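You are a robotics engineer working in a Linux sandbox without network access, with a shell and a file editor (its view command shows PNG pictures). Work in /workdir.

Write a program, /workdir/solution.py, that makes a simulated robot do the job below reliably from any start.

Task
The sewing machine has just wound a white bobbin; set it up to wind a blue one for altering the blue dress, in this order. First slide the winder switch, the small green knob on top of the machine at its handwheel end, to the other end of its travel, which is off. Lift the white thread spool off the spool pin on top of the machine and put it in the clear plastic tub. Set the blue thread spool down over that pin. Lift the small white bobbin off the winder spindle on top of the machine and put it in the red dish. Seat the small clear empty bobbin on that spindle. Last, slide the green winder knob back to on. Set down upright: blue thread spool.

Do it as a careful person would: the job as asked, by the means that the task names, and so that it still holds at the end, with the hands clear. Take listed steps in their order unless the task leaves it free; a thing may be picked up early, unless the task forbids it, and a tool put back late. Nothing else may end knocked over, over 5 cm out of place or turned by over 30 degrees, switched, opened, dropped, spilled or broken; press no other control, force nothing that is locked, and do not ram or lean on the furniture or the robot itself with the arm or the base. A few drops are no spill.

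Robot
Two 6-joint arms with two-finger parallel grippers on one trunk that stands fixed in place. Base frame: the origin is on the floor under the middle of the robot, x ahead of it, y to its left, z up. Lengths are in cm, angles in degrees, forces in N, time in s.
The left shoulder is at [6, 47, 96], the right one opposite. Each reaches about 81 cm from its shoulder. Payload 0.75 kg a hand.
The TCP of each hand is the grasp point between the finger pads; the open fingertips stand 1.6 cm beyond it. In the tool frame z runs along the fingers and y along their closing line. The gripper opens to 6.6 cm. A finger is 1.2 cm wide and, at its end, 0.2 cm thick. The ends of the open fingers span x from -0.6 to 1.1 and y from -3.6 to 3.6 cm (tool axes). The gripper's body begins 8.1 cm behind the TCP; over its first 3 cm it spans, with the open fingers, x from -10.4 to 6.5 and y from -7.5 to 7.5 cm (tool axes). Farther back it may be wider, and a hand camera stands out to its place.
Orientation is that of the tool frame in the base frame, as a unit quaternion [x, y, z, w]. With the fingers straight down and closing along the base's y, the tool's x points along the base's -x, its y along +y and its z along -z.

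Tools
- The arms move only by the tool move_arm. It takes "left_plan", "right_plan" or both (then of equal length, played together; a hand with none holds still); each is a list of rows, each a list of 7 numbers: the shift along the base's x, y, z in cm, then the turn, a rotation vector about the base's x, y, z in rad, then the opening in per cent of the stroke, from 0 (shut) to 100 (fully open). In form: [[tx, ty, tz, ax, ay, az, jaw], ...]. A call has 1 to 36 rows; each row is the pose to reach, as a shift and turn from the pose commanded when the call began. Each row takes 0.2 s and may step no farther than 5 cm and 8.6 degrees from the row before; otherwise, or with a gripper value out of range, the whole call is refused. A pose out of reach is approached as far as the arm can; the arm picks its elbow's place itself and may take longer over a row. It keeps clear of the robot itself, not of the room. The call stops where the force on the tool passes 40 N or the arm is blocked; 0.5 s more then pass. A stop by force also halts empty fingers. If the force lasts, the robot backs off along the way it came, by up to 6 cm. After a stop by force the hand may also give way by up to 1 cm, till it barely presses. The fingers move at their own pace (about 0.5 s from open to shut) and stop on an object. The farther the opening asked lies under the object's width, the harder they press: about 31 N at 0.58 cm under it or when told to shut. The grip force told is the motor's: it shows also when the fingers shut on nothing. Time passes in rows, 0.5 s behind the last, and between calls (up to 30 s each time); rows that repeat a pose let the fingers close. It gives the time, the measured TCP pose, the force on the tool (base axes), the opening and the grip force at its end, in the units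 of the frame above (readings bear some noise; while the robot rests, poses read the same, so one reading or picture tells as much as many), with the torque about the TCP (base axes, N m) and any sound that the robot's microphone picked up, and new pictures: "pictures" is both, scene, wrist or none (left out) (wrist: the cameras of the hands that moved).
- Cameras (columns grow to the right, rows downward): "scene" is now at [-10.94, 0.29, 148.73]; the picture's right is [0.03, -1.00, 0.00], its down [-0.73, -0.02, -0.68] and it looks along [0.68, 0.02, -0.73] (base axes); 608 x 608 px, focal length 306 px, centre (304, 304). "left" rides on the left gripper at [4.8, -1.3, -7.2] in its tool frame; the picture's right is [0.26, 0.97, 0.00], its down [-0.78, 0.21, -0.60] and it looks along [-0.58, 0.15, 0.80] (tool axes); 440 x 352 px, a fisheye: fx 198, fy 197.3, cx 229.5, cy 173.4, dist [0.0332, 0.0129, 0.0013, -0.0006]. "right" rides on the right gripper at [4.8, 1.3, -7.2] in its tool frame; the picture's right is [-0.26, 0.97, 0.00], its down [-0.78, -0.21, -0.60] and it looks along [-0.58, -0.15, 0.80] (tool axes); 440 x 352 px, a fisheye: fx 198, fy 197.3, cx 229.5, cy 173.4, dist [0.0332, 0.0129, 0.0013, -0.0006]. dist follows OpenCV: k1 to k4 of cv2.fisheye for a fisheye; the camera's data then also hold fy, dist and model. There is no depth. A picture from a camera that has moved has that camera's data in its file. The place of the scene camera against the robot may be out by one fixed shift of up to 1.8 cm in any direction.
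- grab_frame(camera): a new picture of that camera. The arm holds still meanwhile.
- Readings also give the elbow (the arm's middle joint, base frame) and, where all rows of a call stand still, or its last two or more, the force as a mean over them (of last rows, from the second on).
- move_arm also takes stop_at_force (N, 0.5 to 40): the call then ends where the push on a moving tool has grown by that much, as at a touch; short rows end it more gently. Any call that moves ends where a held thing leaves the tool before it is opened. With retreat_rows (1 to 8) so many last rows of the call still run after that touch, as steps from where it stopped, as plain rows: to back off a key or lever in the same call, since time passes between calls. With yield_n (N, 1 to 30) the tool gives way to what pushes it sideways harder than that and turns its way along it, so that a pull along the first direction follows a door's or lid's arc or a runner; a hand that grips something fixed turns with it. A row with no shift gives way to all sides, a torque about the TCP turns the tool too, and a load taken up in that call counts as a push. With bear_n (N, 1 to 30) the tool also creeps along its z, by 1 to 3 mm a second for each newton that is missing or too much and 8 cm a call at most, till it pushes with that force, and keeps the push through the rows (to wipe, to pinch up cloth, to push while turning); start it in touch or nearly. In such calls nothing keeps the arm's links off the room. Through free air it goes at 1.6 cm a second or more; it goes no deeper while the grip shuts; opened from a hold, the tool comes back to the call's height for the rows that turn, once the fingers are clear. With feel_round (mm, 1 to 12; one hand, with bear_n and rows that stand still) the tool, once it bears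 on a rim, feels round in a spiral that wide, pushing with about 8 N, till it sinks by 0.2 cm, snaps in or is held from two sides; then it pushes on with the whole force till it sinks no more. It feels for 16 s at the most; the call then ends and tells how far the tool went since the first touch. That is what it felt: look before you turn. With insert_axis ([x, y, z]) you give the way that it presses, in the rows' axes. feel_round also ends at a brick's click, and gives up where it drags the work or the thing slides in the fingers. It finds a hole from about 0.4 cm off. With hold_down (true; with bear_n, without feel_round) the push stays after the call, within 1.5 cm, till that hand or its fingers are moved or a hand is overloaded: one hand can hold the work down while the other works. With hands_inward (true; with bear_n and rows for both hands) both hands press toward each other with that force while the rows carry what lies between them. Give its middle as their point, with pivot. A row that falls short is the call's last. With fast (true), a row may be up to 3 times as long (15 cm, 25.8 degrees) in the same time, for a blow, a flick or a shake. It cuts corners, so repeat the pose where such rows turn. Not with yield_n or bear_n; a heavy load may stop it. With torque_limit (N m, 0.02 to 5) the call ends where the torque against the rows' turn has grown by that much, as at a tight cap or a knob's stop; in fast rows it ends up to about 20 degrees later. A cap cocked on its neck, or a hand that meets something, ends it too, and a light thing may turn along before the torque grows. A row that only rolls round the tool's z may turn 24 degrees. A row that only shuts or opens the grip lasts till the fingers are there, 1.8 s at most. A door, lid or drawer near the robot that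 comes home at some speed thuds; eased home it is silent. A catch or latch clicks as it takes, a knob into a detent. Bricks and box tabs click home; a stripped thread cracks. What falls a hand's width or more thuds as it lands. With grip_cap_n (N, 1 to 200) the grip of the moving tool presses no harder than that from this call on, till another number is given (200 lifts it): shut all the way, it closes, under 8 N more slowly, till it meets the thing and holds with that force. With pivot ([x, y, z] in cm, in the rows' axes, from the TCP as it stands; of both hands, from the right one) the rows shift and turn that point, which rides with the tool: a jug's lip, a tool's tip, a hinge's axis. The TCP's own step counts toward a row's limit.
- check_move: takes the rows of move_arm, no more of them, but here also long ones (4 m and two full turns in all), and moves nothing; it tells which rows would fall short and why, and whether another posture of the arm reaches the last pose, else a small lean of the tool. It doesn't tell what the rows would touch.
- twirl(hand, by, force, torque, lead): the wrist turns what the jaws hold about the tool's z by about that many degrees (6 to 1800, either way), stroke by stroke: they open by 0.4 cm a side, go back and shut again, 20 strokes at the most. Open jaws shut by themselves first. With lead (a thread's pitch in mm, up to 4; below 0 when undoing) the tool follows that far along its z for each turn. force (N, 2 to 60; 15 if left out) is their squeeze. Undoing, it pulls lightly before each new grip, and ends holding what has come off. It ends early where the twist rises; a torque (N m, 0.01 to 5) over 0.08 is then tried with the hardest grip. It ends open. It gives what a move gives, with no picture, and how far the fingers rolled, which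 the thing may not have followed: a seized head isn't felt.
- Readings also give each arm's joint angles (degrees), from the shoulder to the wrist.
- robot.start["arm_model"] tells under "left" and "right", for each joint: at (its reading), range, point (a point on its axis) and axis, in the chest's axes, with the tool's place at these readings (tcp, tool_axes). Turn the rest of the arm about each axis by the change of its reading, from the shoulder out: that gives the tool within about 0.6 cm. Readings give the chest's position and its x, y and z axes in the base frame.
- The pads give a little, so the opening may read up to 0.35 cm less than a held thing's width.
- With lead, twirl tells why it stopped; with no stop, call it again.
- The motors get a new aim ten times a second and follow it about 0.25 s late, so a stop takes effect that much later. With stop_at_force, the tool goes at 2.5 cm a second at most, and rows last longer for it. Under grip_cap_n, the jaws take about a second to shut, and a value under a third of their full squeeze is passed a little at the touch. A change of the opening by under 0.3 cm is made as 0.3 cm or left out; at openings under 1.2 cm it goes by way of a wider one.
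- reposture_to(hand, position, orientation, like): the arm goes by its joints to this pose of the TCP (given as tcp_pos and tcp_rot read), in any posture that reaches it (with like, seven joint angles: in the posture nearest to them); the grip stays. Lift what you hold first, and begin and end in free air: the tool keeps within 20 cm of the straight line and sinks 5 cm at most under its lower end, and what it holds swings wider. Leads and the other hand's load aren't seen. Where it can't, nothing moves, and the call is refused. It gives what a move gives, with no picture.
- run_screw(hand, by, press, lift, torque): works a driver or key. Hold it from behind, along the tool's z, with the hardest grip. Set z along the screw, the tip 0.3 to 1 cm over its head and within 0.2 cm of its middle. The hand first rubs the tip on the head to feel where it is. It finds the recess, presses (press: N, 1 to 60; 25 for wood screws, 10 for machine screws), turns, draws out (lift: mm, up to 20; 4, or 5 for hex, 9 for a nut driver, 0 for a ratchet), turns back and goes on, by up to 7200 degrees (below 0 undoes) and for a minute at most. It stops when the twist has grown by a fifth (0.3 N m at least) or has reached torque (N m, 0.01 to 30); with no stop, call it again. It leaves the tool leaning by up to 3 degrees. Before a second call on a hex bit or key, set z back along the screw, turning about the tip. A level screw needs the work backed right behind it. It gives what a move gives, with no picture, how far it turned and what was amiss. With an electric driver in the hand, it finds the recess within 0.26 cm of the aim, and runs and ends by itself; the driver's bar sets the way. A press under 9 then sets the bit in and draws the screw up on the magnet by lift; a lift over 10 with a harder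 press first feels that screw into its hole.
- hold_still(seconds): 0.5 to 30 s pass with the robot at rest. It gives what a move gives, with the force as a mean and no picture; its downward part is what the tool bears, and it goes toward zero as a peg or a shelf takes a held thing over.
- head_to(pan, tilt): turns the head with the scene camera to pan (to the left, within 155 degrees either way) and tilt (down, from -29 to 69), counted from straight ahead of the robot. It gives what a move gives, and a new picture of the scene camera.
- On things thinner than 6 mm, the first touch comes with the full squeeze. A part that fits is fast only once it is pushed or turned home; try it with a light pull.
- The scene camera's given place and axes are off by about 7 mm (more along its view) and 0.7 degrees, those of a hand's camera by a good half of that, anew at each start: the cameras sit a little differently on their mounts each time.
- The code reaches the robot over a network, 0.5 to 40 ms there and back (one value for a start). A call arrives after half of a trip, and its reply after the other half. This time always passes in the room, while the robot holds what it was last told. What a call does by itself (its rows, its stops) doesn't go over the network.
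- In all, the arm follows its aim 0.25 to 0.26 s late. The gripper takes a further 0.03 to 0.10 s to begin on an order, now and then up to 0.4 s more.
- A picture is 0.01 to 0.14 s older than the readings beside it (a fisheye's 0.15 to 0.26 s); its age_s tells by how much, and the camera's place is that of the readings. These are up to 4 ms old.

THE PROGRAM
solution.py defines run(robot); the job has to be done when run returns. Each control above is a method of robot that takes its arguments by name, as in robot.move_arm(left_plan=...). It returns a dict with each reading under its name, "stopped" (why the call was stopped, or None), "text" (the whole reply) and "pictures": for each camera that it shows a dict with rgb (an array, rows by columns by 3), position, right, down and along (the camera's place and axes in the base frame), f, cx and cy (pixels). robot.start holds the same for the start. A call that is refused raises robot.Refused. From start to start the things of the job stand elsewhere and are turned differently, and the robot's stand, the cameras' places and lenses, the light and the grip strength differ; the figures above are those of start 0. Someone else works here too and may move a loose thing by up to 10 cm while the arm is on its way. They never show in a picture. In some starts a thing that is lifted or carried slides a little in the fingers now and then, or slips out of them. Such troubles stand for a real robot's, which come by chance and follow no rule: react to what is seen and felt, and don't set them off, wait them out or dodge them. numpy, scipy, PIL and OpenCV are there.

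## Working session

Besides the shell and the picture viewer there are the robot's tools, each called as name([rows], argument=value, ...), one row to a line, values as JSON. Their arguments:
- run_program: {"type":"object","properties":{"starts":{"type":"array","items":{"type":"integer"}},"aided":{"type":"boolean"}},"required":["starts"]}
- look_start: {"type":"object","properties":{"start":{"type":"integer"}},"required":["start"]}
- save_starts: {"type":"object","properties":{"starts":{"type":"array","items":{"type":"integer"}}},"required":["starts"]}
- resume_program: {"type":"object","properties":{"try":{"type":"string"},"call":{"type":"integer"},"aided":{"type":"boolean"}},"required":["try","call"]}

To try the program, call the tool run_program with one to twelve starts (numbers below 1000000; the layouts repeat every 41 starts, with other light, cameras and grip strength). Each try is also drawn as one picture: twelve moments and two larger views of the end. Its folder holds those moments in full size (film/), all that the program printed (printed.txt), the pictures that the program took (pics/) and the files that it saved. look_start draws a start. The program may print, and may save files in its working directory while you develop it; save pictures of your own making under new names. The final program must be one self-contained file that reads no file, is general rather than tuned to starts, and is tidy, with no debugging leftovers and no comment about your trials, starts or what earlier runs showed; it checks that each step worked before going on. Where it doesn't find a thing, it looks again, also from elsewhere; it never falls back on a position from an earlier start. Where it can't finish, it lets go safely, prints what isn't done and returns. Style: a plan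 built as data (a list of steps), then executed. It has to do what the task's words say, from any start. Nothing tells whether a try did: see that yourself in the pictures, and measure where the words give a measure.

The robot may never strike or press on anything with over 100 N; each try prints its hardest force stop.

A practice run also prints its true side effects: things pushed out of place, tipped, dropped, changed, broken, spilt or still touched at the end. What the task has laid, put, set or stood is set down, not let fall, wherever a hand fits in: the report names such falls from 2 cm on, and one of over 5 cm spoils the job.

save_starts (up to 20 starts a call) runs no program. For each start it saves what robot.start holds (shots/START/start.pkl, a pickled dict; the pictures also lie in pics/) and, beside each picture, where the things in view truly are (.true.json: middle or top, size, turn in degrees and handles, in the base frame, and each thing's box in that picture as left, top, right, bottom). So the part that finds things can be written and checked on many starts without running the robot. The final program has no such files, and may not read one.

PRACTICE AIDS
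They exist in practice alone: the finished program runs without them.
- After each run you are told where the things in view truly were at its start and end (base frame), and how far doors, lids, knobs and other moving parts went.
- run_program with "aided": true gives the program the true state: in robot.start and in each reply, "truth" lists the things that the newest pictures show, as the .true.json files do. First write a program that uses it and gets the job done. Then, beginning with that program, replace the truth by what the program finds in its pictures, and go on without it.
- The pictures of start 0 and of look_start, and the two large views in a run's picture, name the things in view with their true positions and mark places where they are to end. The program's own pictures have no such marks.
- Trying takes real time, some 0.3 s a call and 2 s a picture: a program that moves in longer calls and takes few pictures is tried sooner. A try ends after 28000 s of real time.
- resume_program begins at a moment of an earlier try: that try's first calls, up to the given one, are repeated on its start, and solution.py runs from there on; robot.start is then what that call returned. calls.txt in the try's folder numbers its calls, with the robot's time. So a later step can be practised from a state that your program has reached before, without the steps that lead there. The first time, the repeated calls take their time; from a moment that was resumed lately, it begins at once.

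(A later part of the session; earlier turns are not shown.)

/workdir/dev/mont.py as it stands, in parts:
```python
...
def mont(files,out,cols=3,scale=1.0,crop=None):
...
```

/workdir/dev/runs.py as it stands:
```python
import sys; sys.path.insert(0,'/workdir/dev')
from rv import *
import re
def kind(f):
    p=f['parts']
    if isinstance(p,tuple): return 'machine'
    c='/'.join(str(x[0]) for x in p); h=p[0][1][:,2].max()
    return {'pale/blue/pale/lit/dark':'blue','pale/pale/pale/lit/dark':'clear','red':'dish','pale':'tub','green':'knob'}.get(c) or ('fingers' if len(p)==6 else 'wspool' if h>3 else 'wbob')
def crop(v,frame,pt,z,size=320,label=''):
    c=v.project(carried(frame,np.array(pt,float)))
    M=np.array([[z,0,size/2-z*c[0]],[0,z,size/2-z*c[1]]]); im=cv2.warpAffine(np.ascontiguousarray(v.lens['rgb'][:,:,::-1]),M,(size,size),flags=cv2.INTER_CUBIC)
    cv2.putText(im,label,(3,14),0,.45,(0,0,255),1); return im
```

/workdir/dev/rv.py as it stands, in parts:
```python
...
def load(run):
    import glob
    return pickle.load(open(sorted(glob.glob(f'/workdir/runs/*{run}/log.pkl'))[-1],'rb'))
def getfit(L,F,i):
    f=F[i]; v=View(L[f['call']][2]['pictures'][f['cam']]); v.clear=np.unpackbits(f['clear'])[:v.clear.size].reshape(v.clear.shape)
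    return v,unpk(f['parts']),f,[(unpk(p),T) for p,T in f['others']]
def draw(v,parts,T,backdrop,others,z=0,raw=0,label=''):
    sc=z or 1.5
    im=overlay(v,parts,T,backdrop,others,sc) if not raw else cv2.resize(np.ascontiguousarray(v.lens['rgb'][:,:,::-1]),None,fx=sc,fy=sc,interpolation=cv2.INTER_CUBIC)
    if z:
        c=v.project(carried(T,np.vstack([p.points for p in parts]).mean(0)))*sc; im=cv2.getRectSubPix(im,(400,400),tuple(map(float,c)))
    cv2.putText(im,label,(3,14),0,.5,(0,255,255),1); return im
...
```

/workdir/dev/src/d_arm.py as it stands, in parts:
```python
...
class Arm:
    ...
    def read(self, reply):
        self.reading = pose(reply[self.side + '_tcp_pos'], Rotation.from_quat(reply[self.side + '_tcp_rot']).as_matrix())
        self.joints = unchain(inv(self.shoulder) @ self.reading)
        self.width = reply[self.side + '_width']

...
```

run_program(starts=[5,7,8,9,10,11,12,13,14,16])

```text
start 5: the program ran to its end; ended at 350 s after 161 calls; force stops 0; side effects: none; picture: runs/009_start5/film.png
truly, at the start (base frame, cm): winder switch middle [51.0, -17.2, 104.9], slid to 1.4 (shut 0.0, open 1.4); thread spool middle [53.0, -6.0, 106.4], turned -90.0 degrees; notions tub middle [44.7, 51.9, 78.5], turned 9.0 degrees; thread spool middle [55.4, -25.7, 78.1], turned -161.0 degrees; spool pin top [53.0, -6.0, 104.3], turned -90.0 degrees; wound bobbin middle [51.0, -14.5, 105.0], turned -90.0 degrees; pin dish middle [39.4, -42.4, 77.5], turned 32.0 degrees; empty bobbin middle [52.1, -37.8, 76.6], turned -133.0 degrees; bobbin winder top [51.0, -14.5, 104.4], turned -90.0 degrees; handwheel middle [51.5, -22.1, 98.8], turned to -0.0 degrees (shut 0.0, open 360.0); stitch pattern dial middle [43.8,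 -14.3, 98.1], turned to 0.0 degrees (shut 0.0, open 90.0); stitch length dial middle [43.8, -14.3, 90.5], turned to 0.0 degrees (shut 0.0, open 180.0)
truly, at the end (base frame, cm): winder switch middle [51.0, -17.2, 104.9], slid to 1.4 (shut 0.0, open 1.4); thread spool middle [44.8, 51.9, 78.5], turned -121.0 degrees; notions tub middle [44.9, 51.9, 78.5], turned 9.0 degrees; thread spool middle [53.0, -6.1, 106.4], turned -178.0 degrees; spool pin top [53.0, -6.0, 104.3], turned -90.0 degrees; wound bobbin middle [39.7, -42.3, 79.0], turned -171.0 degrees; pin dish middle [39.5, -42.4, 77.5], turned 32.0 degrees; empty bobbin middle [51.0, -14.5, 105.0], turned -144.0 degrees; bobbin winder top [51.0, -14.5, 104.4], turned -90.0 degrees; handwheel middle [51.5, -22.1, 98.8], turned to -0.0 degrees (shut 0.0, open 360.0); stitch pattern dial middle [43.8, -14.3, 98.1], turned to 0.0 degrees (shut 0.0, open 90.0); stitch length dial middle [43.8, -14.3, 90.5], turned to 0.0 degrees (shut 0.0, open 180.0)
truly, parts that move: winder switch slides from 0 (shut) to 14 (open) mm: 14 at the start, -0 to 14 on the way, 14 at the end; handwheel turns from 0 (shut) to 360 (open) degrees: -0 at the start, -0 to -0 on the way, -0 at the end; stitch pattern dial turns from 0 (shut) to 90 (open) degrees: 0 at the start, 0 to 0 on the way, 0 at the end; stitch length dial turns from 0 (shut) to 180 (open) degrees: 0 at the start, 0 to 0 on the way, 0 at the end; reverse lever slides from 0 (shut) to 12 (open) mm: -0 at the start, -0 to -0 on the way, -0 at the end; presser foot lever turns from 0 (shut) to 20 (open) degrees: 19.9 at the start, 19.6 to 19.9 on the way, 19.6 at the end; start button slides from 0 (shut) to 2 (open) mm: -0 at the start, -0 to -0 on the way, -0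 at the end; power switch slides from 0 (shut) to 14 (open) mm: -0 at the start, -0 to -0 on the way, -0 at the end
calls 161 cpu 91 troubles []

start 7: the program ran to its end; ended at 463 s after 239 calls; force stops 0; side effects: none; picture: runs/009_start7/film.png
truly, at the start (base frame, cm): winder switch middle [51.0, -17.2, 104.9], slid to 1.4 (shut 0.0, open 1.4); thread spool middle [53.0, -6.0, 106.4], turned -90.0 degrees; notions tub middle [48.0, 50.1, 78.5], turned -111.0 degrees; thread spool middle [52.6, -31.4, 78.1], turned -149.0 degrees; spool pin top [53.0, -6.0, 104.3], turned -90.0 degrees; wound bobbin middle [51.0, -14.5, 105.0], turned -90.0 degrees; pin dish middle [42.3, -32.5, 77.5], turned 45.0 degrees; empty bobbin middle [49.2, -23.2, 76.6], turned 65.0 degrees; bobbin winder top [51.0, -14.5, 104.4], turned -90.0 degrees; handwheel middle [51.5, -22.1, 98.8], turned to -0.0 degrees (shut 0.0, open 360.0); stitch pattern dial middle [43.8, -14.3, 98.1], turned to 0.0 degrees (shut 0.0, open 90.0); power switch middle [48.0, -21.1, 86.4], slid to -0.0 (shut 0.0, open 1.4); stitch length dial middle [43.8, -14.3, 90.5], turned to 0.0 degrees (shut 0.0, open 180.0)
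truly, at the end (base frame, cm): winder switch middle [51.0, -17.2, 104.9], slid to 1.4 (shut 0.0, open 1.4); thread spool middle [48.5, 50.2, 78.5], turned -68.0 degrees; notions tub middle [48.1, 50.1, 78.5], turned -111.0 degrees; thread spool middle [53.1, -5.9, 106.4], turned 144.0 degrees; spool pin top [53.0, -6.0, 104.3], turned -90.0 degrees; wound bobbin middle [42.6, -32.5, 79.0], turned -91.0 degrees; pin dish middle [42.3, -32.5, 77.5], turned 45.0 degrees; empty bobbin middle [51.0, -14.5, 105.0], turned -8.0 degrees; bobbin winder top [51.0, -14.5, 104.4], turned -90.0 degrees; handwheel middle [51.5, -22.1, 98.8], turned to 0.0 degrees (shut 0.0, open 360.0); stitch pattern dial middle [43.8, -14.3, 98.1], turned to 0.0 degrees (shut 0.0, open 90.0); power switch middle [48.0, -21.1, 86.4], slid to -0.0 (shut 0.0, open 1.4); stitch length dial middle [43.8, -14.3, 90.5], turned to 0.0 degrees (shut 0.0, open 180.0)
truly, parts that move: winder switch slides from 0 (shut) to 14 (open) mm: 14 at the start, -0 to 14 on the way, 14 at the end; handwheel turns from 0 (shut) to 360 (open) degrees: -0 at the start, -0 to -0 on the way, 0 at the end; stitch pattern dial turns from 0 (shut) to 90 (open) degrees: 0 at the start, 0 to 0 on the way, 0 at the end; power switch slides from 0 (shut) to 14 (open) mm: -0 at the start, -0 to -0 on the way, -0 at the end; stitch length dial turns from 0 (shut) to 180 (open) degrees: 0 at the start, 0 to 0 on the way, 0 at the end; reverse lever slides from 0 (shut) to 12 (open) mm: -0 at the start, -0 to -0 on the way, -0 at the end; presser foot lever turns from 0 (shut) to 20 (open) degrees: 19.9 at the start, 19.2 to 19.9 on the way, 19.2 at the end; winder spindle turns from 0 (shut) to 360 (open) degrees: -0 at the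 start, -0 to 29.8 on the way, 23.6 at the end
not seen on peg clear bobbin
calls 239 cpu 105 troubles []

start 8: the program ran to its end; ended at 358 s after 163 calls; force stops 0; side effects: none; picture: runs/009_start8/film.png
truly, at the start (base frame, cm): winder switch middle [51.0, -17.2, 104.9], slid to 1.4 (shut 0.0, open 1.4); thread spool middle [53.0, -6.0, 106.4], turned -90.0 degrees; notions tub middle [42.0, 48.8, 78.5], turned 112.0 degrees; thread spool middle [54.0, -31.0, 78.1], turned 20.0 degrees; spool pin top [53.0, -6.0, 104.3], turned -90.0 degrees; wound bobbin middle [51.0, -14.5, 105.0], turned -90.0 degrees; pin dish middle [40.1, -31.8, 77.5], turned 42.0 degrees; empty bobbin middle [55.6, -41.7, 76.6], turned 49.0 degrees; bobbin winder top [51.0, -14.5, 104.4], turned -90.0 degrees; handwheel middle [51.5, -22.1, 98.8], turned to -0.0 degrees (shut 0.0, open 360.0); stitch pattern dial middle [43.8, -14.3, 98.1], turned to 0.0 degrees (shut 0.0, open 90.0); stitch length dial middle [43.8, -14.3, 90.5], turned to 0.0 degrees (shut 0.0, open 180.0)
truly, at the end (base frame, cm): winder switch middle [51.0, -17.2, 104.9], slid to 1.4 (shut 0.0, open 1.4); thread spool middle [42.3, 48.7, 78.5], turned 5.0 degrees; notions tub middle [42.2, 48.9, 78.5], turned 112.0 degrees; thread spool middle [53.0, -5.9, 106.4], turned 8.0 degrees; spool pin top [53.0, -6.0, 104.3], turned -90.0 degrees; wound bobbin middle [40.5, -31.7, 79.0], turned -90.0 degrees; pin dish middle [40.1, -31.8, 77.5], turned 42.0 degrees; empty bobbin middle [51.0, -14.5, 105.0], turned 50.0 degrees; bobbin winder top [51.0, -14.5, 104.4], turned -90.0 degrees; handwheel middle [51.5, -22.1, 98.8], turned to 0.0 degrees (shut 0.0, open 360.0);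 stitch pattern dial middle [43.8, -14.3, 98.1], turned to 0.0 degrees (shut 0.0, open 90.0); winder spindle middle [51.0, -14.5, 104.8], turned to 5.0 degrees (shut 0.0, open 360.0); power switch middle [48.0, -21.1, 86.4], slid to -0.0 (shut 0.0, open 1.4); stitch length dial middle [43.8, -14.3, 90.5], turned to 0.0 degrees (shut 0.0, open 180.0)
truly, parts that move: winder switch slides from 0 (shut) to 14 (open) mm: 14 at the start, -0 to 14 on the way, 14 at the end; handwheel turns from 0 (shut) to 360 (open) degrees: -0 at the start, -0 to -0 on the way, 0 at the end; stitch pattern dial turns from 0 (shut) to 90 (open) degrees: 0 at the start, 0 to 0 on the way, 0 at the end; stitch length dial turns from 0 (shut) to 180 (open) degrees: 0 at the start, 0 to 0 on the way, 0 at the end; reverse lever slides from 0 (shut) to 12 (open) mm: -0 at the start, -0 to -0 on the way, -0 at the end; presser foot lever turns from 0 (shut) to 20 (open) degrees: 19.9 at the start, 19.6 to 19.9 on the way, 19.6 at the end; start button slides from 0 (shut) to 2 (open) mm: -0 at the start, -0 to -0 on the way, -0 at the end; power switch slides from 0 (shut) to 14 (open) mm: -0 at the start, -0 to -0 on the way, -0 at the end
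calls 163 cpu 101 troubles []

start 9: the program ran to its end; ended at 356 s after 164 calls; force stops 0; side effects: none; picture: runs/009_start9/film.png
truly, at the start (base frame, cm): thread spool middle [53.0, -6.0, 106.4], turned -90.0 degrees; notions tub middle [40.6, 53.1, 78.5], turned -143.0 degrees; thread spool middle [47.3, -30.0, 78.1], turned -124.0 degrees; spool pin top [53.0, -6.0, 104.3], turned -90.0 degrees; wound bobbin middle [51.0, -14.5, 105.0], turned -90.0 degrees; pin dish middle [42.4, -40.8, 77.5], turned 169.0 degrees; empty bobbin middle [49.3, -24.3, 76.6], turned 100.0 degrees; bobbin winder top [51.0, -14.5, 104.4], turned -90.0 degrees; handwheel middle [51.5, -22.1, 98.8], turned to -0.0 degrees (shut 0.0, open 360.0); stitch pattern dial middle [43.8, -14.3, 98.1], turned to 0.0 degrees (shut 0.0, open 90.0); power switch middle [48.0, -21.1, 86.4], slid to -0.0 (shut 0.0, open 1.4); stitch length dial middle [43.8, -14.3, 90.5], turned to 0.0 degrees (shut 0.0, open 180.0)
truly, at the end (base frame, cm): winder switch middle [51.1, -17.2, 104.9], slid to 1.4 (shut 0.0, open 1.4); thread spool middle [40.7, 53.2, 78.5], turned -90.0 degrees; notions tub middle [40.7, 53.1, 78.5], turned -143.0 degrees; thread spool middle [53.0, -6.1, 106.4], turned -71.0 degrees; spool pin top [53.1, -6.0, 104.3], turned -90.0 degrees; wound bobbin middle [42.7, -40.5, 79.0], turned -137.0 degrees; pin dish middle [42.4, -40.8, 77.5], turned 169.0 degrees; empty bobbin middle [51.1, -14.5, 105.0], turned 88.0 degrees; bobbin winder top [51.1, -14.5, 104.4], turned -90.0 degrees; handwheel middle [51.6, -22.1, 98.8], turned to -0.0 degrees (shut 0.0, open 360.0); stitch pattern dial middle [43.9, -14.3, 98.1], turned to 0.0 degrees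 (shut 0.0, open 90.0); power switch middle [48.1, -21.1, 86.4], slid to -0.0 (shut 0.0, open 1.4); stitch length dial middle [43.9, -14.3, 90.5], turned to 0.0 degrees (shut 0.0, open 180.0)
truly, parts that move: handwheel turns from 0 (shut) to 360 (open) degrees: -0 at the start, -0 to -0 on the way, -0 at the end; stitch pattern dial turns from 0 (shut) to 90 (open) degrees: 0 at the start, 0 to 0 on the way, 0 at the end; power switch slides from 0 (shut) to 14 (open) mm: -0 at the start, -0 to -0 on the way, -0 at the end; stitch length dial turns from 0 (shut) to 180 (open) degrees: 0 at the start, 0 to 0 on the way, 0 at the end; reverse lever slides from 0 (shut) to 12 (open) mm: -0 at the start, -0 to -0 on the way, -0 at the end; presser foot lever turns from 0 (shut) to 20 (open) degrees: 19.9 at the start, 19.6 to 19.9 on the way, 19.6 at the end; presser foot slides from 0 (shut) to 10 (open) mm: 8.9 at the start, 8.9 to 8.9 on the way, 8.9 at the end; winder switch slides from 0 (shut) to 14 (open) mm: 14 at the start, -0 to 14 on the way, 14 at the end
not seen on peg clear bobbin
calls 164 cpu 87 troubles []

start 10: the program ran to its end; ended at 361 s after 163 calls; force stops 0; side effects: none; picture: runs/009_start10/film.png
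truly, at the start (base frame, cm): winder switch middle [51.0, -17.2, 104.9], slid to 1.4 (shut 0.0, open 1.4); thread spool middle [53.0, -6.0, 106.4], turned -90.0 degrees; notions tub middle [49.7, 55.4, 78.5], turned -134.0 degrees; thread spool middle [48.4, -25.8, 78.1], turned -143.0 degrees; spool pin top [53.0, -6.0, 104.3], turned -90.0 degrees; wound bobbin middle [51.0, -14.5, 105.0], turned -90.0 degrees; pin dish middle [41.7, -43.4, 77.5], turned -40.0 degrees; empty bobbin middle [49.3, -31.4, 76.6], turned 62.0 degrees; bobbin winder top [51.0, -14.5, 104.4], turned -90.0 degrees; handwheel middle [51.5, -22.1, 98.8], turned to -0.0 degrees (shut 0.0, open 360.0); stitch pattern dial middle [43.8, -14.3, 98.1], turned to 0.0 degrees (shut 0.0, open 90.0); stitch length dial middle [43.8, -14.3, 90.5], turned to 0.0 degrees (shut 0.0, open 180.0)
truly, at the end (base frame, cm): winder switch middle [50.9, -17.2, 104.9], slid to 1.34 (shut 0.0, open 1.4); thread spool middle [50.2, 55.6, 78.5], turned -81.0 degrees; notions tub middle [49.8, 55.4, 78.5], turned -134.0 degrees; thread spool middle [53.1, -6.0, 106.4], turned -172.0 degrees; spool pin top [53.0, -6.0, 104.3], turned -90.0 degrees; wound bobbin middle [41.9, -43.3, 78.9], turned -89.0 degrees; pin dish middle [41.7, -43.4, 77.5], turned -40.0 degrees; empty bobbin middle [51.0, -14.5, 105.0], turned 41.0 degrees; bobbin winder top [51.0, -14.5, 104.4], turned -90.0 degrees; handwheel middle [51.5, -22.1, 98.8], turned to -0.0 degrees (shut 0.0, open 360.0); stitch pattern dial middle [43.8, -14.3, 98.1], turned to 0.0 degrees (shut 0.0, open 90.0); power switch middle [48.0, -21.1, 86.4], slid to -0.0 (shut 0.0, open 1.4); stitch length dial middle [43.8, -14.3, 90.5], turned to 0.0 degrees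 (shut 0.0, open 180.0)
truly, parts that move: winder switch slides from 0 (shut) to 14 (open) mm: 14 at the start, -0 to 14 on the way, 13.4 at the end; handwheel turns from 0 (shut) to 360 (open) degrees: -0 at the start, -0 to -0 on the way, -0 at the end; stitch pattern dial turns from 0 (shut) to 90 (open) degrees: 0 at the start, 0 to 0 on the way, 0 at the end; stitch length dial turns from 0 (shut) to 180 (open) degrees: 0 at the start, 0 to 0 on the way, 0 at the end; reverse lever slides from 0 (shut) to 12 (open) mm: -0 at the start, -0 to -0 on the way, -0 at the end; presser foot lever turns from 0 (shut) to 20 (open) degrees: 19.9 at the start, 19.6 to 19.9 on the way, 19.6 at the end; needle slides from 0 (shut) to 29 (open) mm: 0.9 at the start, 0.9 to 1.2 on the way, 1.2 at the end; winder spindle turns from 0 (shut) to 360 (open) degrees: -0 at the start, -0 to 6.2 on the way, 6.1 at the end
calls 163 cpu 91 troubles ['take the blue spool is no longer where it was']

start 11: the program ran to its end; ended at 375 s after 171 calls; force stops 0; side effects: none; picture: runs/009_start11/film.png
truly, at the start (base frame, cm): thread spool middle [53.0, -6.0, 106.4], turned -90.0 degrees; notions tub middle [51.3, 54.2, 78.5], turned -157.0 degrees; thread spool middle [45.4, -26.0, 78.1], turned 18.0 degrees; spool pin top [53.0, -6.0, 104.3], turned -90.0 degrees; wound bobbin middle [51.0, -14.5, 105.0], turned -90.0 degrees; pin dish middle [43.2, -39.5, 77.5], turned 113.0 degrees; empty bobbin middle [57.7, -37.1, 76.6], turned 88.0 degrees; bobbin winder top [51.0, -14.5, 104.4], turned -90.0 degrees; handwheel middle [51.5, -22.1, 98.8], turned to -0.0 degrees (shut 0.0, open 360.0); stitch pattern dial middle [43.8, -14.3, 98.1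], turned to 0.0 degrees (shut 0.0, open 90.0); power switch middle [48.0, -21.1, 86.4], slid to -0.0 (shut 0.0, open 1.4); stitch length dial middle [43.8, -14.3, 90.5], turned to 0.0 degrees (shut 0.0, open 180.0)
truly, at the end (base frame, cm): thread spool middle [51.7, 54.2, 78.5], turned -102.0 degrees; notions tub middle [51.4, 54.2, 78.5], turned -157.0 degrees; thread spool middle [53.1, -6.0, 106.4], turned 58.0 degrees; spool pin top [53.0, -6.0, 104.3], turned -90.0 degrees; wound bobbin middle [43.6, -39.6, 79.0], turned -115.0 degrees; pin dish middle [43.2, -39.5, 77.5], turned 113.0 degrees; empty bobbin middle [51.0, -14.5, 105.0], turned 97.0 degrees; bobbin winder top [51.0, -14.5, 104.4], turned -90.0 degrees; handwheel middle [51.5, -22.1, 98.8], turned to 0.0 degrees (shut 0.0, open 360.0); stitch pattern dial middle [43.8, -14.3, 98.1], turned to 0.0 degrees (shut 0.0, open 90.0); power switch middle [48.0, -21.1, 86.4], slid to -0.0 (shut 0.0, open 1.4); stitch length dial middle [43.8, -14.3, 90.5], turned to 0.0 degrees (shut 0.0, open 180.0)
truly, parts that move: handwheel turns from 0 (shut) to 360 (open) degrees: -0 at the start, -0 to -0 on the way, 0 at the end; stitch pattern dial turns from 0 (shut) to 90 (open) degrees: 0 at the start, 0 to 0 on the way, 0 at the end; power switch slides from 0 (shut) to 14 (open) mm: -0 at the start, -0 to -0 on the way, -0 at the end; stitch length dial turns from 0 (shut) to 180 (open) degrees: 0 at the start, 0 to 0 on the way, 0 at the end; reverse lever slides from 0 (shut) to 12 (open) mm: -0 at the start, -0 to -0 on the way, -0 at the end; presser foot lever turns from 0 (shut) to 20 (open) degrees: 19.9 at the start, 19.7 to 19.9 on the way, 19.7 at the end; start button slides from 0 (shut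) to 2 (open) mm: -0 at the start, -0 to -0 on the way, -0 at the end; winder switch slides from 0 (shut) to 14 (open) mm: 14 at the start, -0 to 14 on the way, 14 at the end
calls 171 cpu 95 troubles []

start 12: the program ran to its end; ended at 230 s after 85 calls; force stops 0; side effects: blue spool is still touched; picture: runs/009_start12/film.png
truly, at the start (base frame, cm): winder switch middle [41.0, -17.2, 104.9], slid to 1.4 (shut 0.0, open 1.4); thread spool middle [43.0, -6.0, 106.4], turned -90.0 degrees; notions tub middle [40.6, 59.3, 78.5], turned 116.0 degrees; thread spool middle [37.6, -27.7, 78.1], turned 114.0 degrees; spool pin top [43.0, -6.0, 104.3], turned -90.0 degrees; wound bobbin middle [41.0, -14.5, 105.0], turned -90.0 degrees; pin dish middle [30.2, -39.9, 77.5], turned -167.0 degrees; empty bobbin middle [39.8, -41.3, 76.6], turned -70.0 degrees; bobbin winder top [41.0, -14.5, 104.4], turned -90.0 degrees; handwheel middle [41.5, -22.1, 98.8], turned to -0.0 degrees (shut 0.0, open 360.0); winder spindle middle [41.0, -14.5, 104.8], turned to -0.0 degrees (shut 0.0, open 360.0); stitch pattern dial middle [33.8, -14.3, 98.1], turned to 0.0 degrees (shut 0.0, open 90.0); power switch middle [38.0, -21.1, 86.4], slid to -0.0 (shut 0.0, open 1.4); stitch length dial middle [33.8, -14.3, 90.5], turned to 0.0 degrees (shut 0.0, open 180.0); start button middle [36.3, 9.8, 93.1], slid to -0.0 (shut 0.0, open 0.2)
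truly, at the end (base frame, cm): winder switch middle [39.6, -17.2, 104.9], slid to 0.0 (shut 0.0, open 1.4); thread spool middle [40.7, 59.5, 78.5], turned -11.0 degrees; notions tub middle [40.9, 59.5, 78.5], turned 116.0 degrees; thread spool middle [30.5, -24.3, 79.6], turned 101.0 degrees; spool pin top [43.0, -6.0, 104.3], turned -90.0 degrees; wound bobbin middle [41.0, -14.5, 105.0], turned -90.0 degrees; pin dish middle [30.2, -39.9, 77.5], turned -167.0 degrees; empty bobbin middle [39.8, -41.3, 76.6], turned -70.0 degrees; bobbin winder top [41.0, -14.5, 104.4], turned -90.0 degrees; stitch length dial middle [33.8, -14.3, 90.5], turned to 0.0 degrees (shut 0.0, open 180.0); sewing pin middle [30.1, -39.1, 78.3], turned -167.0 degrees; sewing pin middle [30.3, -40.5, 78.3], turned 9.0 degrees; stitch pattern dial middle [33.8, -14.3, 98.1], turned to 0.0 degrees (shut 0.0, open 90.0); handwheel middle [41.5, -22.1, 98.8], turned to 0.0 degrees (shut 0.0, open 360.0); reverse lever middle [34.8, -6.1, 96.9], slid to -0.0 (shut 0.0, open 1.2); sewing machine middle [41.2, 0.5, 92.7], turned -90.0 degrees
truly, parts that move: winder switch slides from 0 (shut) to 14 (open) mm: 14 at the start, -0 to 14 on the way, 0 at the end; handwheel turns from 0 (shut) to 360 (open) degrees: -0 at the start, -0 to -0 on the way, 0 at the end; winder spindle turns from 0 (shut) to 360 (open) degrees: -0 at the start, -0 to -0 on the way, -0 at the end; stitch pattern dial turns from 0 (shut) to 90 (open) degrees: 0 at the start, 0 to 0 on the way, 0 at the end; power switch slides from 0 (shut) to 14 (open) mm: -0 at the start, -0 to -0 on the way, -0 at the end; stitch length dial turns from 0 (shut) to 180 (open) degrees: 0 at the start, 0 to 0 on the way, 0 at the end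; start button slides from 0 (shut) to 2 (open) mm: -0 at the start, -0 to -0 on the way, -0 at the end; reverse lever slides from 0 (shut) to 12 (open) mm: -0 at the start, -0 to -0 on the way, -0 at the end
not done: set the blue spool on the pin - the right arm finds no clear way
calls 85 cpu 98 troubles ['take the blue spool is no longer where it was', 'thread_onto the right arm finds no clear way', 'thread_onto the right arm finds no clear way', 'thread_onto the right arm finds no clear way']

start 13: the program ran to its end; ended at 371 s after 167 calls; force stops 0; side effects: none; picture: runs/009_start13/film.png
truly, at the start (base frame, cm): thread spool middle [53.0, -6.0, 106.4], turned -90.0 degrees; notions tub middle [45.0, 58.4, 78.5], turned -175.0 degrees; thread spool middle [45.8, -25.3, 78.1], turned -166.0 degrees; spool pin top [53.0, -6.0, 104.3], turned -90.0 degrees; wound bobbin middle [51.0, -14.5, 105.0], turned -90.0 degrees; pin dish middle [38.1, -33.6, 77.5], turned 84.0 degrees; empty bobbin middle [55.8, -39.8, 76.6], turned -1.0 degrees; bobbin winder top [51.0, -14.5, 104.4], turned -90.0 degrees; handwheel middle [51.5, -22.1, 98.8], turned to -0.0 degrees (shut 0.0, open 360.0); stitch pattern dial middle [43.8, -14.3, 98.1], turned to 0.0 degrees (shut 0.0, open 90.0); power switch middle [48.0, -21.1, 86.4], slid to -0.0 (shut 0.0, open 1.4); stitch length dial middle [43.8, -14.3, 90.5], turned to 0.0 degrees (shut 0.0, open 180.0)
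truly, at the end (base frame, cm): winder switch middle [51.0, -17.2, 104.9], slid to 1.4 (shut 0.0, open 1.4); thread spool middle [45.2, 58.5, 78.5], turned 62.0 degrees; notions tub middle [45.1, 58.5, 78.5], turned -175.0 degrees; thread spool middle [53.1, -5.9, 106.4], turned 104.0 degrees; spool pin top [53.0, -6.0, 104.3], turned -90.0 degrees; wound bobbin middle [38.6, -33.1, 78.9], turned -160.0 degrees; pin dish middle [38.1, -33.6, 77.5], turned 84.0 degrees; empty bobbin middle [51.0, -14.5, 105.0], turned 60.0 degrees; bobbin winder top [51.0, -14.5, 104.4], turned -90.0 degrees; handwheel middle [51.5, -22.1, 98.8], turned to -0.0 degrees (shut 0.0, open 360.0); stitch pattern dial middle [43.8, -14.2, 98.1], turned to 0.0 degrees (shut 0.0, open 90.0); winder spindle middle [51.0, -14.5, 104.8], turned to 1.9 degrees (shut 0.0, open 360.0); power switch middle [48.0, -21.1, 86.4], slid to -0.0 (shut 0.0, open 1.4); stitch length dial middle [43.8, -14.2, 90.5], turned to 0.0 degrees (shut 0.0, open 180.0)
truly, parts that move: handwheel turns from 0 (shut) to 360 (open) degrees: -0 at the start, -0 to -0 on the way, -0 at the end; stitch pattern dial turns from 0 (shut) to 90 (open) degrees: 0 at the start, 0 to 0 on the way, 0 at the end; power switch slides from 0 (shut) to 14 (open) mm: -0 at the start, -0 to -0 on the way, -0 at the end; stitch length dial turns from 0 (shut) to 180 (open) degrees: 0 at the start, 0 to 0 on the way, 0 at the end; reverse lever slides from 0 (shut) to 12 (open) mm: -0 at the start, -0 to -0 on the way, -0 at the end; presser foot lever turns from 0 (shut) to 20 (open) degrees: 19.9 at the start, 19.6 to 19.9 on the way, 19.6 at the end; start button slides from 0 (shut) to 2 (open) mm: -0 at the start, -0 to -0 on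 the way, -0 at the end; winder switch slides from 0 (shut) to 14 (open) mm: 14 at the start, -0 to 14 on the way, 14 at the end
not seen on peg clear bobbin
calls 167 cpu 90 troubles []

start 14: the program ran to its end; ended at 266 s after 78 calls; force stops 0; side effects: none; picture: runs/009_start14/film.png
truly, at the start (base frame, cm): winder switch middle [51.0, -17.2, 104.9], slid to 1.4 (shut 0.0, open 1.4); thread spool middle [53.0, -6.0, 106.4], turned -90.0 degrees; notions tub middle [37.9, 58.3, 78.5], turned 115.0 degrees; thread spool middle [54.0, -28.7, 78.1], turned -163.0 degrees; spool pin top [53.0, -6.0, 104.3], turned -90.0 degrees; wound bobbin middle [51.0, -14.5, 105.0], turned -90.0 degrees; pin dish middle [39.5, -38.7, 77.5], turned -79.0 degrees; empty bobbin middle [56.0, -39.0, 76.6], turned -96.0 degrees; bobbin winder top [51.0, -14.5, 104.4], turned -90.0 degrees; handwheel middle [51.5, -22.1, 98.8], turned to -0.0 degrees (shut 0.0, open 360.0); stitch pattern dial middle [43.8, -14.3, 98.1], turned to 0.0 degrees (shut 0.0, open 90.0); stitch length dial middle [43.8, -14.3, 90.5], turned to 0.0 degrees (shut 0.0, open 180.0)
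truly, at the end (base frame, cm): winder switch middle [49.6, -17.2, 104.9], slid to 0.0 (shut 0.0, open 1.4); thread spool middle [54.0, 5.2, 106.3], turned -69.0 degrees; notions tub middle [37.9, 58.3, 78.5], turned 115.0 degrees; thread spool middle [54.0, -28.7, 78.1], turned -163.0 degrees; spool pin top [53.0, -6.0, 104.3], turned -90.0 degrees; wound bobbin middle [51.0, -14.5, 105.0], turned -90.0 degrees; pin dish middle [39.5, -38.7, 77.5], turned -79.0 degrees; empty bobbin middle [56.0, -39.0, 76.6], turned -96.0 degrees; bobbin winder top [51.0, -14.5, 104.4], turned -90.0 degrees; handwheel middle [51.5, -22.1, 98.8], turned to 0.0 degrees (shut 0.0, open 360.0); reverse lever middle [44.8, -6.1, 96.9], slid to -0.0 (shut 0.0, open 1.2); presser foot lever middle [48.3, 2.8, 93.8], turned to 19.8 degrees (shut 0.0, open 20.0); sewing machine cord middle [68.8, -32.9, 76.9]; white pocket piece middle [67.0, -32.5, 76.1], its own corners [[62.3, -25.7, 76.1], [60.9, -36.5, 76.1], [71.4, -39.0, 76.5], [72.8, -28.3, 76.3]], 100% lying open; start button middle [46.3, 9.8, 93.1], slid to -0.0 (shut 0.0, open 0.2); sewing machine plug middle [70.0, -55.0, 80.9], turned -90.0 degrees
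truly, parts that move: winder switch slides from 0 (shut) to 14 (open) mm: 14 at the start, -0 to 14 on the way, 0 at the end; handwheel turns from 0 (shut) to 360 (open) degrees: -0 at the start, -0 to -0 on the way, 0 at the end; stitch pattern dial turns from 0 (shut) to 90 (open) degrees: 0 at the start, 0 to 0 on the way, 0 at the end; stitch length dial turns from 0 (shut) to 180 (open) degrees: 0 at the start, 0 to 0 on the way, 0 at the end; reverse lever slides from 0 (shut) to 12 (open) mm: -0 at the start, -0 to -0 on the way, -0 at the end; presser foot lever turns from 0 (shut) to 20 (open) degrees: 19.9 at the start, 19.8 to 19.9 on the way, 19.8 at the end; start button slides from 0 (shut) to 2 (open) mm: -0 at the start, -0 to -0 on the way, -0 at the end; power switch slides from 0 (shut) to 14 (open) mm: -0 at the start, -0 to -0 on the way, -0 at the end
not done: put the white spool in the tub - the white spool is not to be seen
calls 78 cpu 121 troubles ['take the white spool is no longer where it was', 'survey the white spool is not to be seen', 'survey the white spool is not to be seen', 'survey the white spool is not to be seen']

start 16: the program ran to its end; ended at 363 s after 162 calls; force stops 0; side effects: none; picture: runs/009_start16/film.png
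truly, at the start (base frame, cm): winder switch middle [41.0, -17.2, 104.9], slid to 1.4 (shut 0.0, open 1.4); thread spool middle [43.0, -6.0, 106.4], turned -90.0 degrees; notions tub middle [40.0, 54.6, 78.5], turned 3.0 degrees; thread spool middle [42.6, -25.4, 78.1], turned -90.0 degrees; spool pin top [43.0, -6.0, 104.3], turned -90.0 degrees; wound bobbin middle [41.0, -14.5, 105.0], turned -90.0 degrees; pin dish middle [32.5, -40.3, 77.5], turned 5.0 degrees; empty bobbin middle [37.2, -24.2, 76.6], turned -52.0 degrees; bobbin winder top [41.0, -14.5, 104.4], turned -90.0 degrees; handwheel middle [41.5, -22.1, 98.8], turned to -0.0 degrees (shut 0.0, open 360.0); stitch pattern dial middle [33.8, -14.3, 98.1], turned to 0.0 degrees (shut 0.0, open 90.0); power switch middle [38.0, -21.1, 86.4], slid to -0.0 (shut 0.0, open 1.4); stitch length dial middle [33.8, -14.3, 90.5], turned to 0.0 degrees (shut 0.0, open 180.0); start button middle [36.3, 9.8, 93.1], slid to -0.0 (shut 0.0, open 0.2)
truly, at the end (base frame, cm): winder switch middle [41.0, -17.2, 104.9], slid to 1.4 (shut 0.0, open 1.4); thread spool middle [39.8, 55.5, 78.5], turned 40.0 degrees; notions tub middle [40.1, 54.7, 78.5], turned 3.0 degrees; thread spool middle [43.1, -5.9, 106.4], turned -120.0 degrees; spool pin top [43.0, -6.0, 104.3], turned -90.0 degrees; wound bobbin middle [32.9, -40.2, 78.9], turned -161.0 degrees; pin dish middle [32.7, -40.3, 77.5], turned 5.0 degrees; empty bobbin middle [41.0, -14.5, 105.0], turned -83.0 degrees; bobbin winder top [41.0, -14.5, 104.4], turned -90.0 degrees; handwheel middle [41.5, -22.1, 98.8], turned to -0.0 degrees (shut 0.0, open 360.0); winder spindle middle [41.0, -14.5, 104.8], turned to -0.6 degrees (shut 0.0, open 360.0); stitch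 pattern dial middle [33.8, -14.3, 98.1], turned to 0.0 degrees (shut 0.0, open 90.0); power switch middle [38.0, -21.1, 86.4], slid to -0.0 (shut 0.0, open 1.4); stitch length dial middle [33.8, -14.3, 90.5], turned to 0.0 degrees (shut 0.0, open 180.0); start button middle [36.3, 9.8, 93.1], slid to -0.0 (shut 0.0, open 0.2)
truly, parts that move: winder switch slides from 0 (shut) to 14 (open) mm: 14 at the start, -0 to 14 on the way, 14 at the end; handwheel turns from 0 (shut) to 360 (open) degrees: -0 at the start, -0 to -0 on the way, -0 at the end; stitch pattern dial turns from 0 (shut) to 90 (open) degrees: 0 at the start, 0 to 0 on the way, 0 at the end; power switch slides from 0 (shut) to 14 (open) mm: -0 at the start, -0 to -0 on the way, -0 at the end; stitch length dial turns from 0 (shut) to 180 (open) degrees: 0 at the start, 0 to 0 on the way, 0 at the end; start button slides from 0 (shut) to 2 (open) mm: -0 at the start, -0 to -0 on the way, -0 at the end; reverse lever slides from 0 (shut) to 12 (open) mm: -0 at the start, -0 to -0 on the way, -0 at the end; presser foot lever turns from 0 (shut) to 20 (open) degrees: 19.9 at the start, 19.5 to 19.9 on the way, 19.5 at the end
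not seen on peg clear bobbin
calls 162 cpu 89 troubles []
```

```bash
cd /workdir/runs; cat > ../dev/pk.sh <<'E'
#!/bin/bash
# pecks per insertion, and in-hand changes
for r in "$@"; do echo -n "$(basename $r): "; awk '/== thread_onto/{on=1;n=0;s=""} /== let_go|XX/{if(on){printf "%s | ", s; on=0}} on&&/ C at/{c=1} on&&/look/{ if(c){match($0,/foot \[[^]]*\]/); s=s substr($0,RSTART+5,RLENGTH-5)}; c=0}' $r/log.txt | sed 's/  */ /g' | cut -c1-420; echo; done
E
chmod +x ../dev/pk.sh; ../dev/pk.sh 009*; for s in 10 12 14; do echo "--- $s"; grep -B9 -A1 -m1 'XX' 009_start$s/log.txt | cut -c1-140 | sed 's/  */ /g' | grep -v machine; grep spotted 009_start$s/log.txt | head -2| sed 's/array//g; s/  */ /g' | cut -c1-200; done; grep -A3 'let_go' 009_start14/log.txt | head -0; grep 'sight white' 009_start14/log.txt
```

```text
009_start10: [ 1.9 8.44 32.84] | [ 0.09 0.1 31.57][ 0.05 0.03 29.57] | 

009_start11: [ 2. 8.52 32.73] | [ 0.14 -0.1 31.6 ][ 0.02 0.01 29.23] | 

009_start12:  | | | 

009_start13: [ 1.91 8.42 32.34] | [ 0.24 -0.16 31.67][ 0.21 0.12 29.22] | 

009_start14: 
009_start16: [ 2. 8.4 32.79] | [ 0.07 0.12 31.76][ 0.06 0.08 29.29] | 

009_start5: [ 2.01 8.53 32.57] | [ 0.03 0.03 31.63][ 0.05 0.07 29.23] | 

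009_start7: [ 2.01 8.43 32.89] | [-0.43 -0.35 31.61][ 0.11 0.14 30.05][ 0.09 -0.01 30.02][ 0.03 0.15 29.97][ 0.06 0.05 29.99][ 0.02 0.06 30.03][-0.04 -0.08 30. ][ 0.07 0.02 30.04][-0.06 -0.17 30.11][ 0.02 0.03 30.01][ 0.19 0.27 29.69] | 

009_start8: [ 2.05 8.51 32.74] | [ 0.1 -0.01 31.66][ 0.02 0.03 30.06][ 0.1 0.05 29.35] | 

009_start9: [ 2.05 8.54 32.73] | [ 0.1 0.47 32.04][-0.05 0.02 29.53] | 

--- 10
 l call65 t150 n21 at [-21.07 61.31 39.69] err [ 0.15 -0.03 0.15] dq [-0.26 0. -0.3 0.24 -0.27 -0.18] w 4.38 F [1.6, -0.4, -0.4]
== wake call65 ['right']
== take call65 ['right', 'blue spool', '', '']
 r call66 t159 n26 at [ -4.52 -14.72 7.77] err [-0.11 -0.08 -0.23] dq [-0.19 0.31 -0.06 -0.64 0.28 0.32] w 4.4 F [-0.1, -1.6, -3.6]
 look True tool [ -4.64 -15.08 7.8 ] off [ 0.35 0.5 -1.08 -2.31 -0.37 -2.69] left [ 0.05 -0.04 0. ] [ 0.01 -0.05 -0.14] 
 fit#64 call67 pale/blue/pale/lit/dark share 0.12 n 217 moved [-0.64 -2.16 0.01] [ 0. -0. 0.]
 sight blue spool False [ -2.51 -11.36 -0. ]
 r call68 t162 n5 at [ -5.59 -16.71 10.4 ] err [0.02 0.05 0.04] dq [-0.07 0.11 -0.23 -0.35 0.38 -0.2 ] w 4.4 F [-1.1, 0.9, -1.0]
 XX take the blue spool is no longer where it was
== survey call68 ['right', 'blue spool']
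 spotted {'white spool': ([-1.12, 70.34, 0.41]), 'blue spool': ([ -2.51, -11.36, -0. ]), 'white bobbin': ([ 0. , 0. , 28.4]), 'clear bobbin': ([ -1.63, -16.91, -0. ]), 'tub': ([-1.49, 70.19, -0.12]), 
 spotted {'white spool': ([-1.12, 70.34, 0.41]), 'white bobbin': ([ 0. , 0. , 28.4]), 'clear bobbin': ([ -1.6 , -16.96, -0. ]), 'tub': ([-1.49, 70.19, -0.12]), 'dish': ([ -9.13, -28.77, -0.01])}
--- 12
 l call64 t168 n17 at [-11.52 61.79 39.8 ] err [0.15 0.05 0.27] dq [ 0.31 0.08 -0.63 -0.24 -0.02 0.46] w 4.38 F [2.5, 0.3, 1.1]
== wake call64 ['right']
== take call64 ['right', 'blue spool', '', '']
 r call65 t177 n21 at [ -4.08 -16.14 8.82] err [-0.28 -0.17 -0.04] dq [-0.32 -0.19 0.42 -0.12 0.38 -0.57] w 4.38 F [-1.2, 0.2, -0.1]
 look True tool [ -4.29 -16.57 8.76] off [-0.37 0.53 -0.11 0.58 -0.75 3.26] left [0.01 0.11 0.07] [ 0.07 -0.02 -0.06] 
 fit#64 call66 pale/blue/pale/lit/dark share 0.12 n 173 moved [ 2.58 -0.5 0.21] [ 0. 0. -0.]
 sight blue spool False [ -3.32 -13.26 0. ]
 r call67 t179 n5 at [ -4.6 -18.17 11.57] err [-0.06 -0.18 -0.19] dq [-0.28 0.35 -0.1 -0.45 0.31 0.03] w 4.38 F [-4.8, 1.7, -3.8]
 XX take the blue spool is no longer where it was
== survey call67 ['right', 'blue spool']
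 spotted {'white spool': ([-1.26, 74.11, 0.32]), 'blue spool': ([ -3.32, -13.26, 0. ]), 'white bobbin': ([ 0. , 0. , 28.4]), 'clear bobbin': ([ -1.15, -26.83, 0. ]), 'tub': ([-1.3 , 74.02, -0.39]), 'd
 spotted {'white spool': ([-1.26, 74.11, 0.32]), 'white bobbin': ([ 0. , 0. , 28.4]), 'clear bobbin': ([ -1.17, -26.89, -0. ]), 'tub': ([-1.3 , 74.02, -0.39]), 'dish': ([-10.67, -25.43, 0.02])}
--- 14
 look True tool [-7.78 20.66 37.26] off [-0.14 0.05 -0.09 1.15 -1.51 0.09] left [-0.01 -0.02 0. ] [ 0. -0. 0.] 
== take call39 ['left', 'white spool', '', '']
 l call40 t120 n6 at [-3.05 17.73 36.26] err [ 0.04 -0. 0.09] dq [ 0.03 -0.09 0.12 -0.07 -0.35 0.17] w 4.4 F [5.9, -5.4, 2.3]
 look True tool [-3.2 17.66 36.23] off [-0.44 0.07 -0.12 1.72 -1.37 -0.73] left [ 0.02 0.01 -0.02] [ 0.01 -0.02 -0.01] 
 fit#36 call41 pale/lit/dark share 0.20 n 158 moved [-0.53 1.12 -0. ] [ 0. -0. 0.]
 sight white spool False [-0.66 14.83 28.17]
 l call42 t123 n5 at [-4.3 19.24 38.18] err [ 0.15 0.08 -0.59] dq [ 0.09 0.35 0.23 0.27 0.16 -0.05] w 4.4 F [2.1, -1.9, -1.9]
 XX take the white spool is no longer where it was
== survey call42 ['right', 'white spool']
 spotted {'blue spool': ([ 3.07, -14.23, 0. ]), 'white bobbin': ([ 0. , 0. , 28.4]), 'clear bobbin': ([ 5.04, -24.57, 0. ]), 'tub': ([-13.17, 72.8 , -0. ]), 'dish': ([-11.31, -24.22, 0.01])}
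 spotted {'blue spool': ([ 3.06, -14.23, 0. ]), 'white bobbin': ([ 0. , 0. , 28.4]), 'clear bobbin': ([ 5.09, -24.53, 0. ]), 'tub': ([-13.17, 72.8 , -0. ]), 'dish': ([-11.18, -24.22, -0. ])}
  sight white spool True [ 1.96  8.47 28.3 ]
  sight white spool True [ 1.91  8.45 28.32]
  sight white spool True [ 1.9   8.46 28.33]
  sight white spool True [-0.66 14.83 28.17]
  sight white spool False [-0.66 14.83 28.17]
```

```bash
cd /workdir/dev; sed -n '/== take call.*clear/,$p' ../runs/009_start7/log.txt | grep 'load clear\|sight\|grip call' | sed 's/off.*load clear bobbin//; s/  */ /g' | cut -c1-130 | head -24; cat > /tmp/a.py <<'E'
exec(open('/workdir/dev/runs.py').read())
ims=[]
for run in ['009_start7','009_start13','009_start9']:
    L,F=load(run); K=[kind(f) for f in F]
    cl=[i for i,k in enumerate(K) if k=='clear']
    held=[i for i in cl if F[i]['backdrop']=='any' and not F[i]['others']]
    seat=[i for i,f in enumerate(F) if f['backdrop']=='cream']
    for i in [held[0],held[2],held[-1],seat[-1]]:
        v,parts,f,others=getfit(L,F,i); ims.append(draw(v,parts,f['res'][0],f['backdrop'],others,5,0,f"{run} #{i} {f['res'][2]:.2f}"))
mont(ims,'/tmp/m.png',4,.9)
E
python /tmp/a.py
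```

```text
 sight clear bobbin True [-1.76 -8.66 -0.22]
 sight clear bobbin True [-2.08 -8.36 -0.34]
 sight clear bobbin True [-2.14 -8.31 -0.28]
 grip call133 2.55 -> 2.53 0.7
 grip call134 0 -> 1.79 33.3
 look False tool [-1.62 -9.07 2.53] grip [ 0.7 -0.01 1.23] tilt 49.7 foot [-1.94 -8.69 0.86] axis [ 0.49 -0.11]
 look True tool [-0.48 -0.38 33.41] grip [ 1.05 -0.02 1.01] tilt 58.6 foot [-0.43 -0.35 31.61] axis [4. 7.92]
 look True tool [-0.15 -0.28 32.49] grip [ 0.83 -0.04 1.56] tilt 66.4 foot [ 0.3 0.45 30.63] axis [3.77 6.57]
 look True tool [-0.58 -0.84 32.41] grip [ 0.69 -0.05 1.77] tilt 64.2 foot [ 0.14 0.33 30.72] axis [-1.36 -2.24]
 look True tool [-0.66 -1.1 31.61] grip [ 0.52 -0.06 1.78] tilt 54.7 foot [ 0.11 0.14 30.05] axis [-4.95 -9.05]
 look True tool [-0.71 -1.17 32. ] grip [ 0.56 -0.05 1.75] tilt 56.9 foot [ 0.03 0.02 30.41] axis [-3.79 -7.07]
 look True tool [-0.58 -1.04 31.77] grip [ 0.53 -0.05 1.78] tilt 55.7 foot [ 0.09 -0.01 30.02] axis [-0.91 -1.65]
 look True tool [-0.59 -0.97 32.41] grip [ 0.56 -0.05 1.75] tilt 57.3 foot [ 0.05 0.03 30.65] axis [-0.15 -0.5 ]
 look True tool [-0.63 -0.86 31.74] grip [ 0.57 -0.05 1.77] tilt 57.8 foot [ 0.03 0.15 29.97] axis [-0.15 -0.4 ]
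 look True tool [-0.69 -0.83 32.29] grip [ 0.58 -0.05 1.74] tilt 58.3 foot [-0.05 0.16 30.53] axis [-0.04 0.02]
 look True tool [-0.58 -0.99 32.41] grip [ 0.56 -0.05 1.77] tilt 57.1 foot [ 0.08 0.03 30.65] axis [-0.47 -0.97]
 look True tool [-0.61 -0.96 31.76] grip [ 0.56 -0.05 1.79] tilt 57.8 foot [ 0.06 0.05 29.99] axis [ 0.03 -0.11]
 look True tool [-0.57 -1.01 32.25] grip [ 0.57 -0.05 1.76] tilt 58.2 foot [ 0.09 -0.02 30.48] axis [0.22 0.25]
 look True tool [-0.68 -1.06 32.47] grip [ 0.55 -0.05 1.78] tilt 56.9 foot [-0.01 -0.03 30.71] axis [-0.71 -1.06]
 look True tool [-0.76 -1.06 32.2 ] grip [ 0.51 -0.05 1.79] tilt 55.0 foot [-0.09 -0.02 30.44] axis [-0.92 -1.49]
 look True tool [-0.65 -0.96 31.81] grip [ 0.51 -0.05 1.79] tilt 54.3 foot [ 0.02 0.06 30.03] axis [-1.29 -1.13]
 look True tool [-0.68 -0.97 32.23] grip [ 0.49 -0.06 1.8 ] tilt 54.0 foot [-0.01 0.06 30.47] axis [-1.47 -1.49]
 look True tool [-0.66 -1.01 31.83] grip [ 0.55 -0.05 1.77] tilt 57.0 foot [-0.04 -0.08 30. ] axis [0.73 2.25]
 look True tool [-0.71 -0.97 32.28] grip [ 0.49 -0.05 1.71] tilt 57.2 foot [-0.1 -0.05 30.55] axis [0.92 2.36]
```

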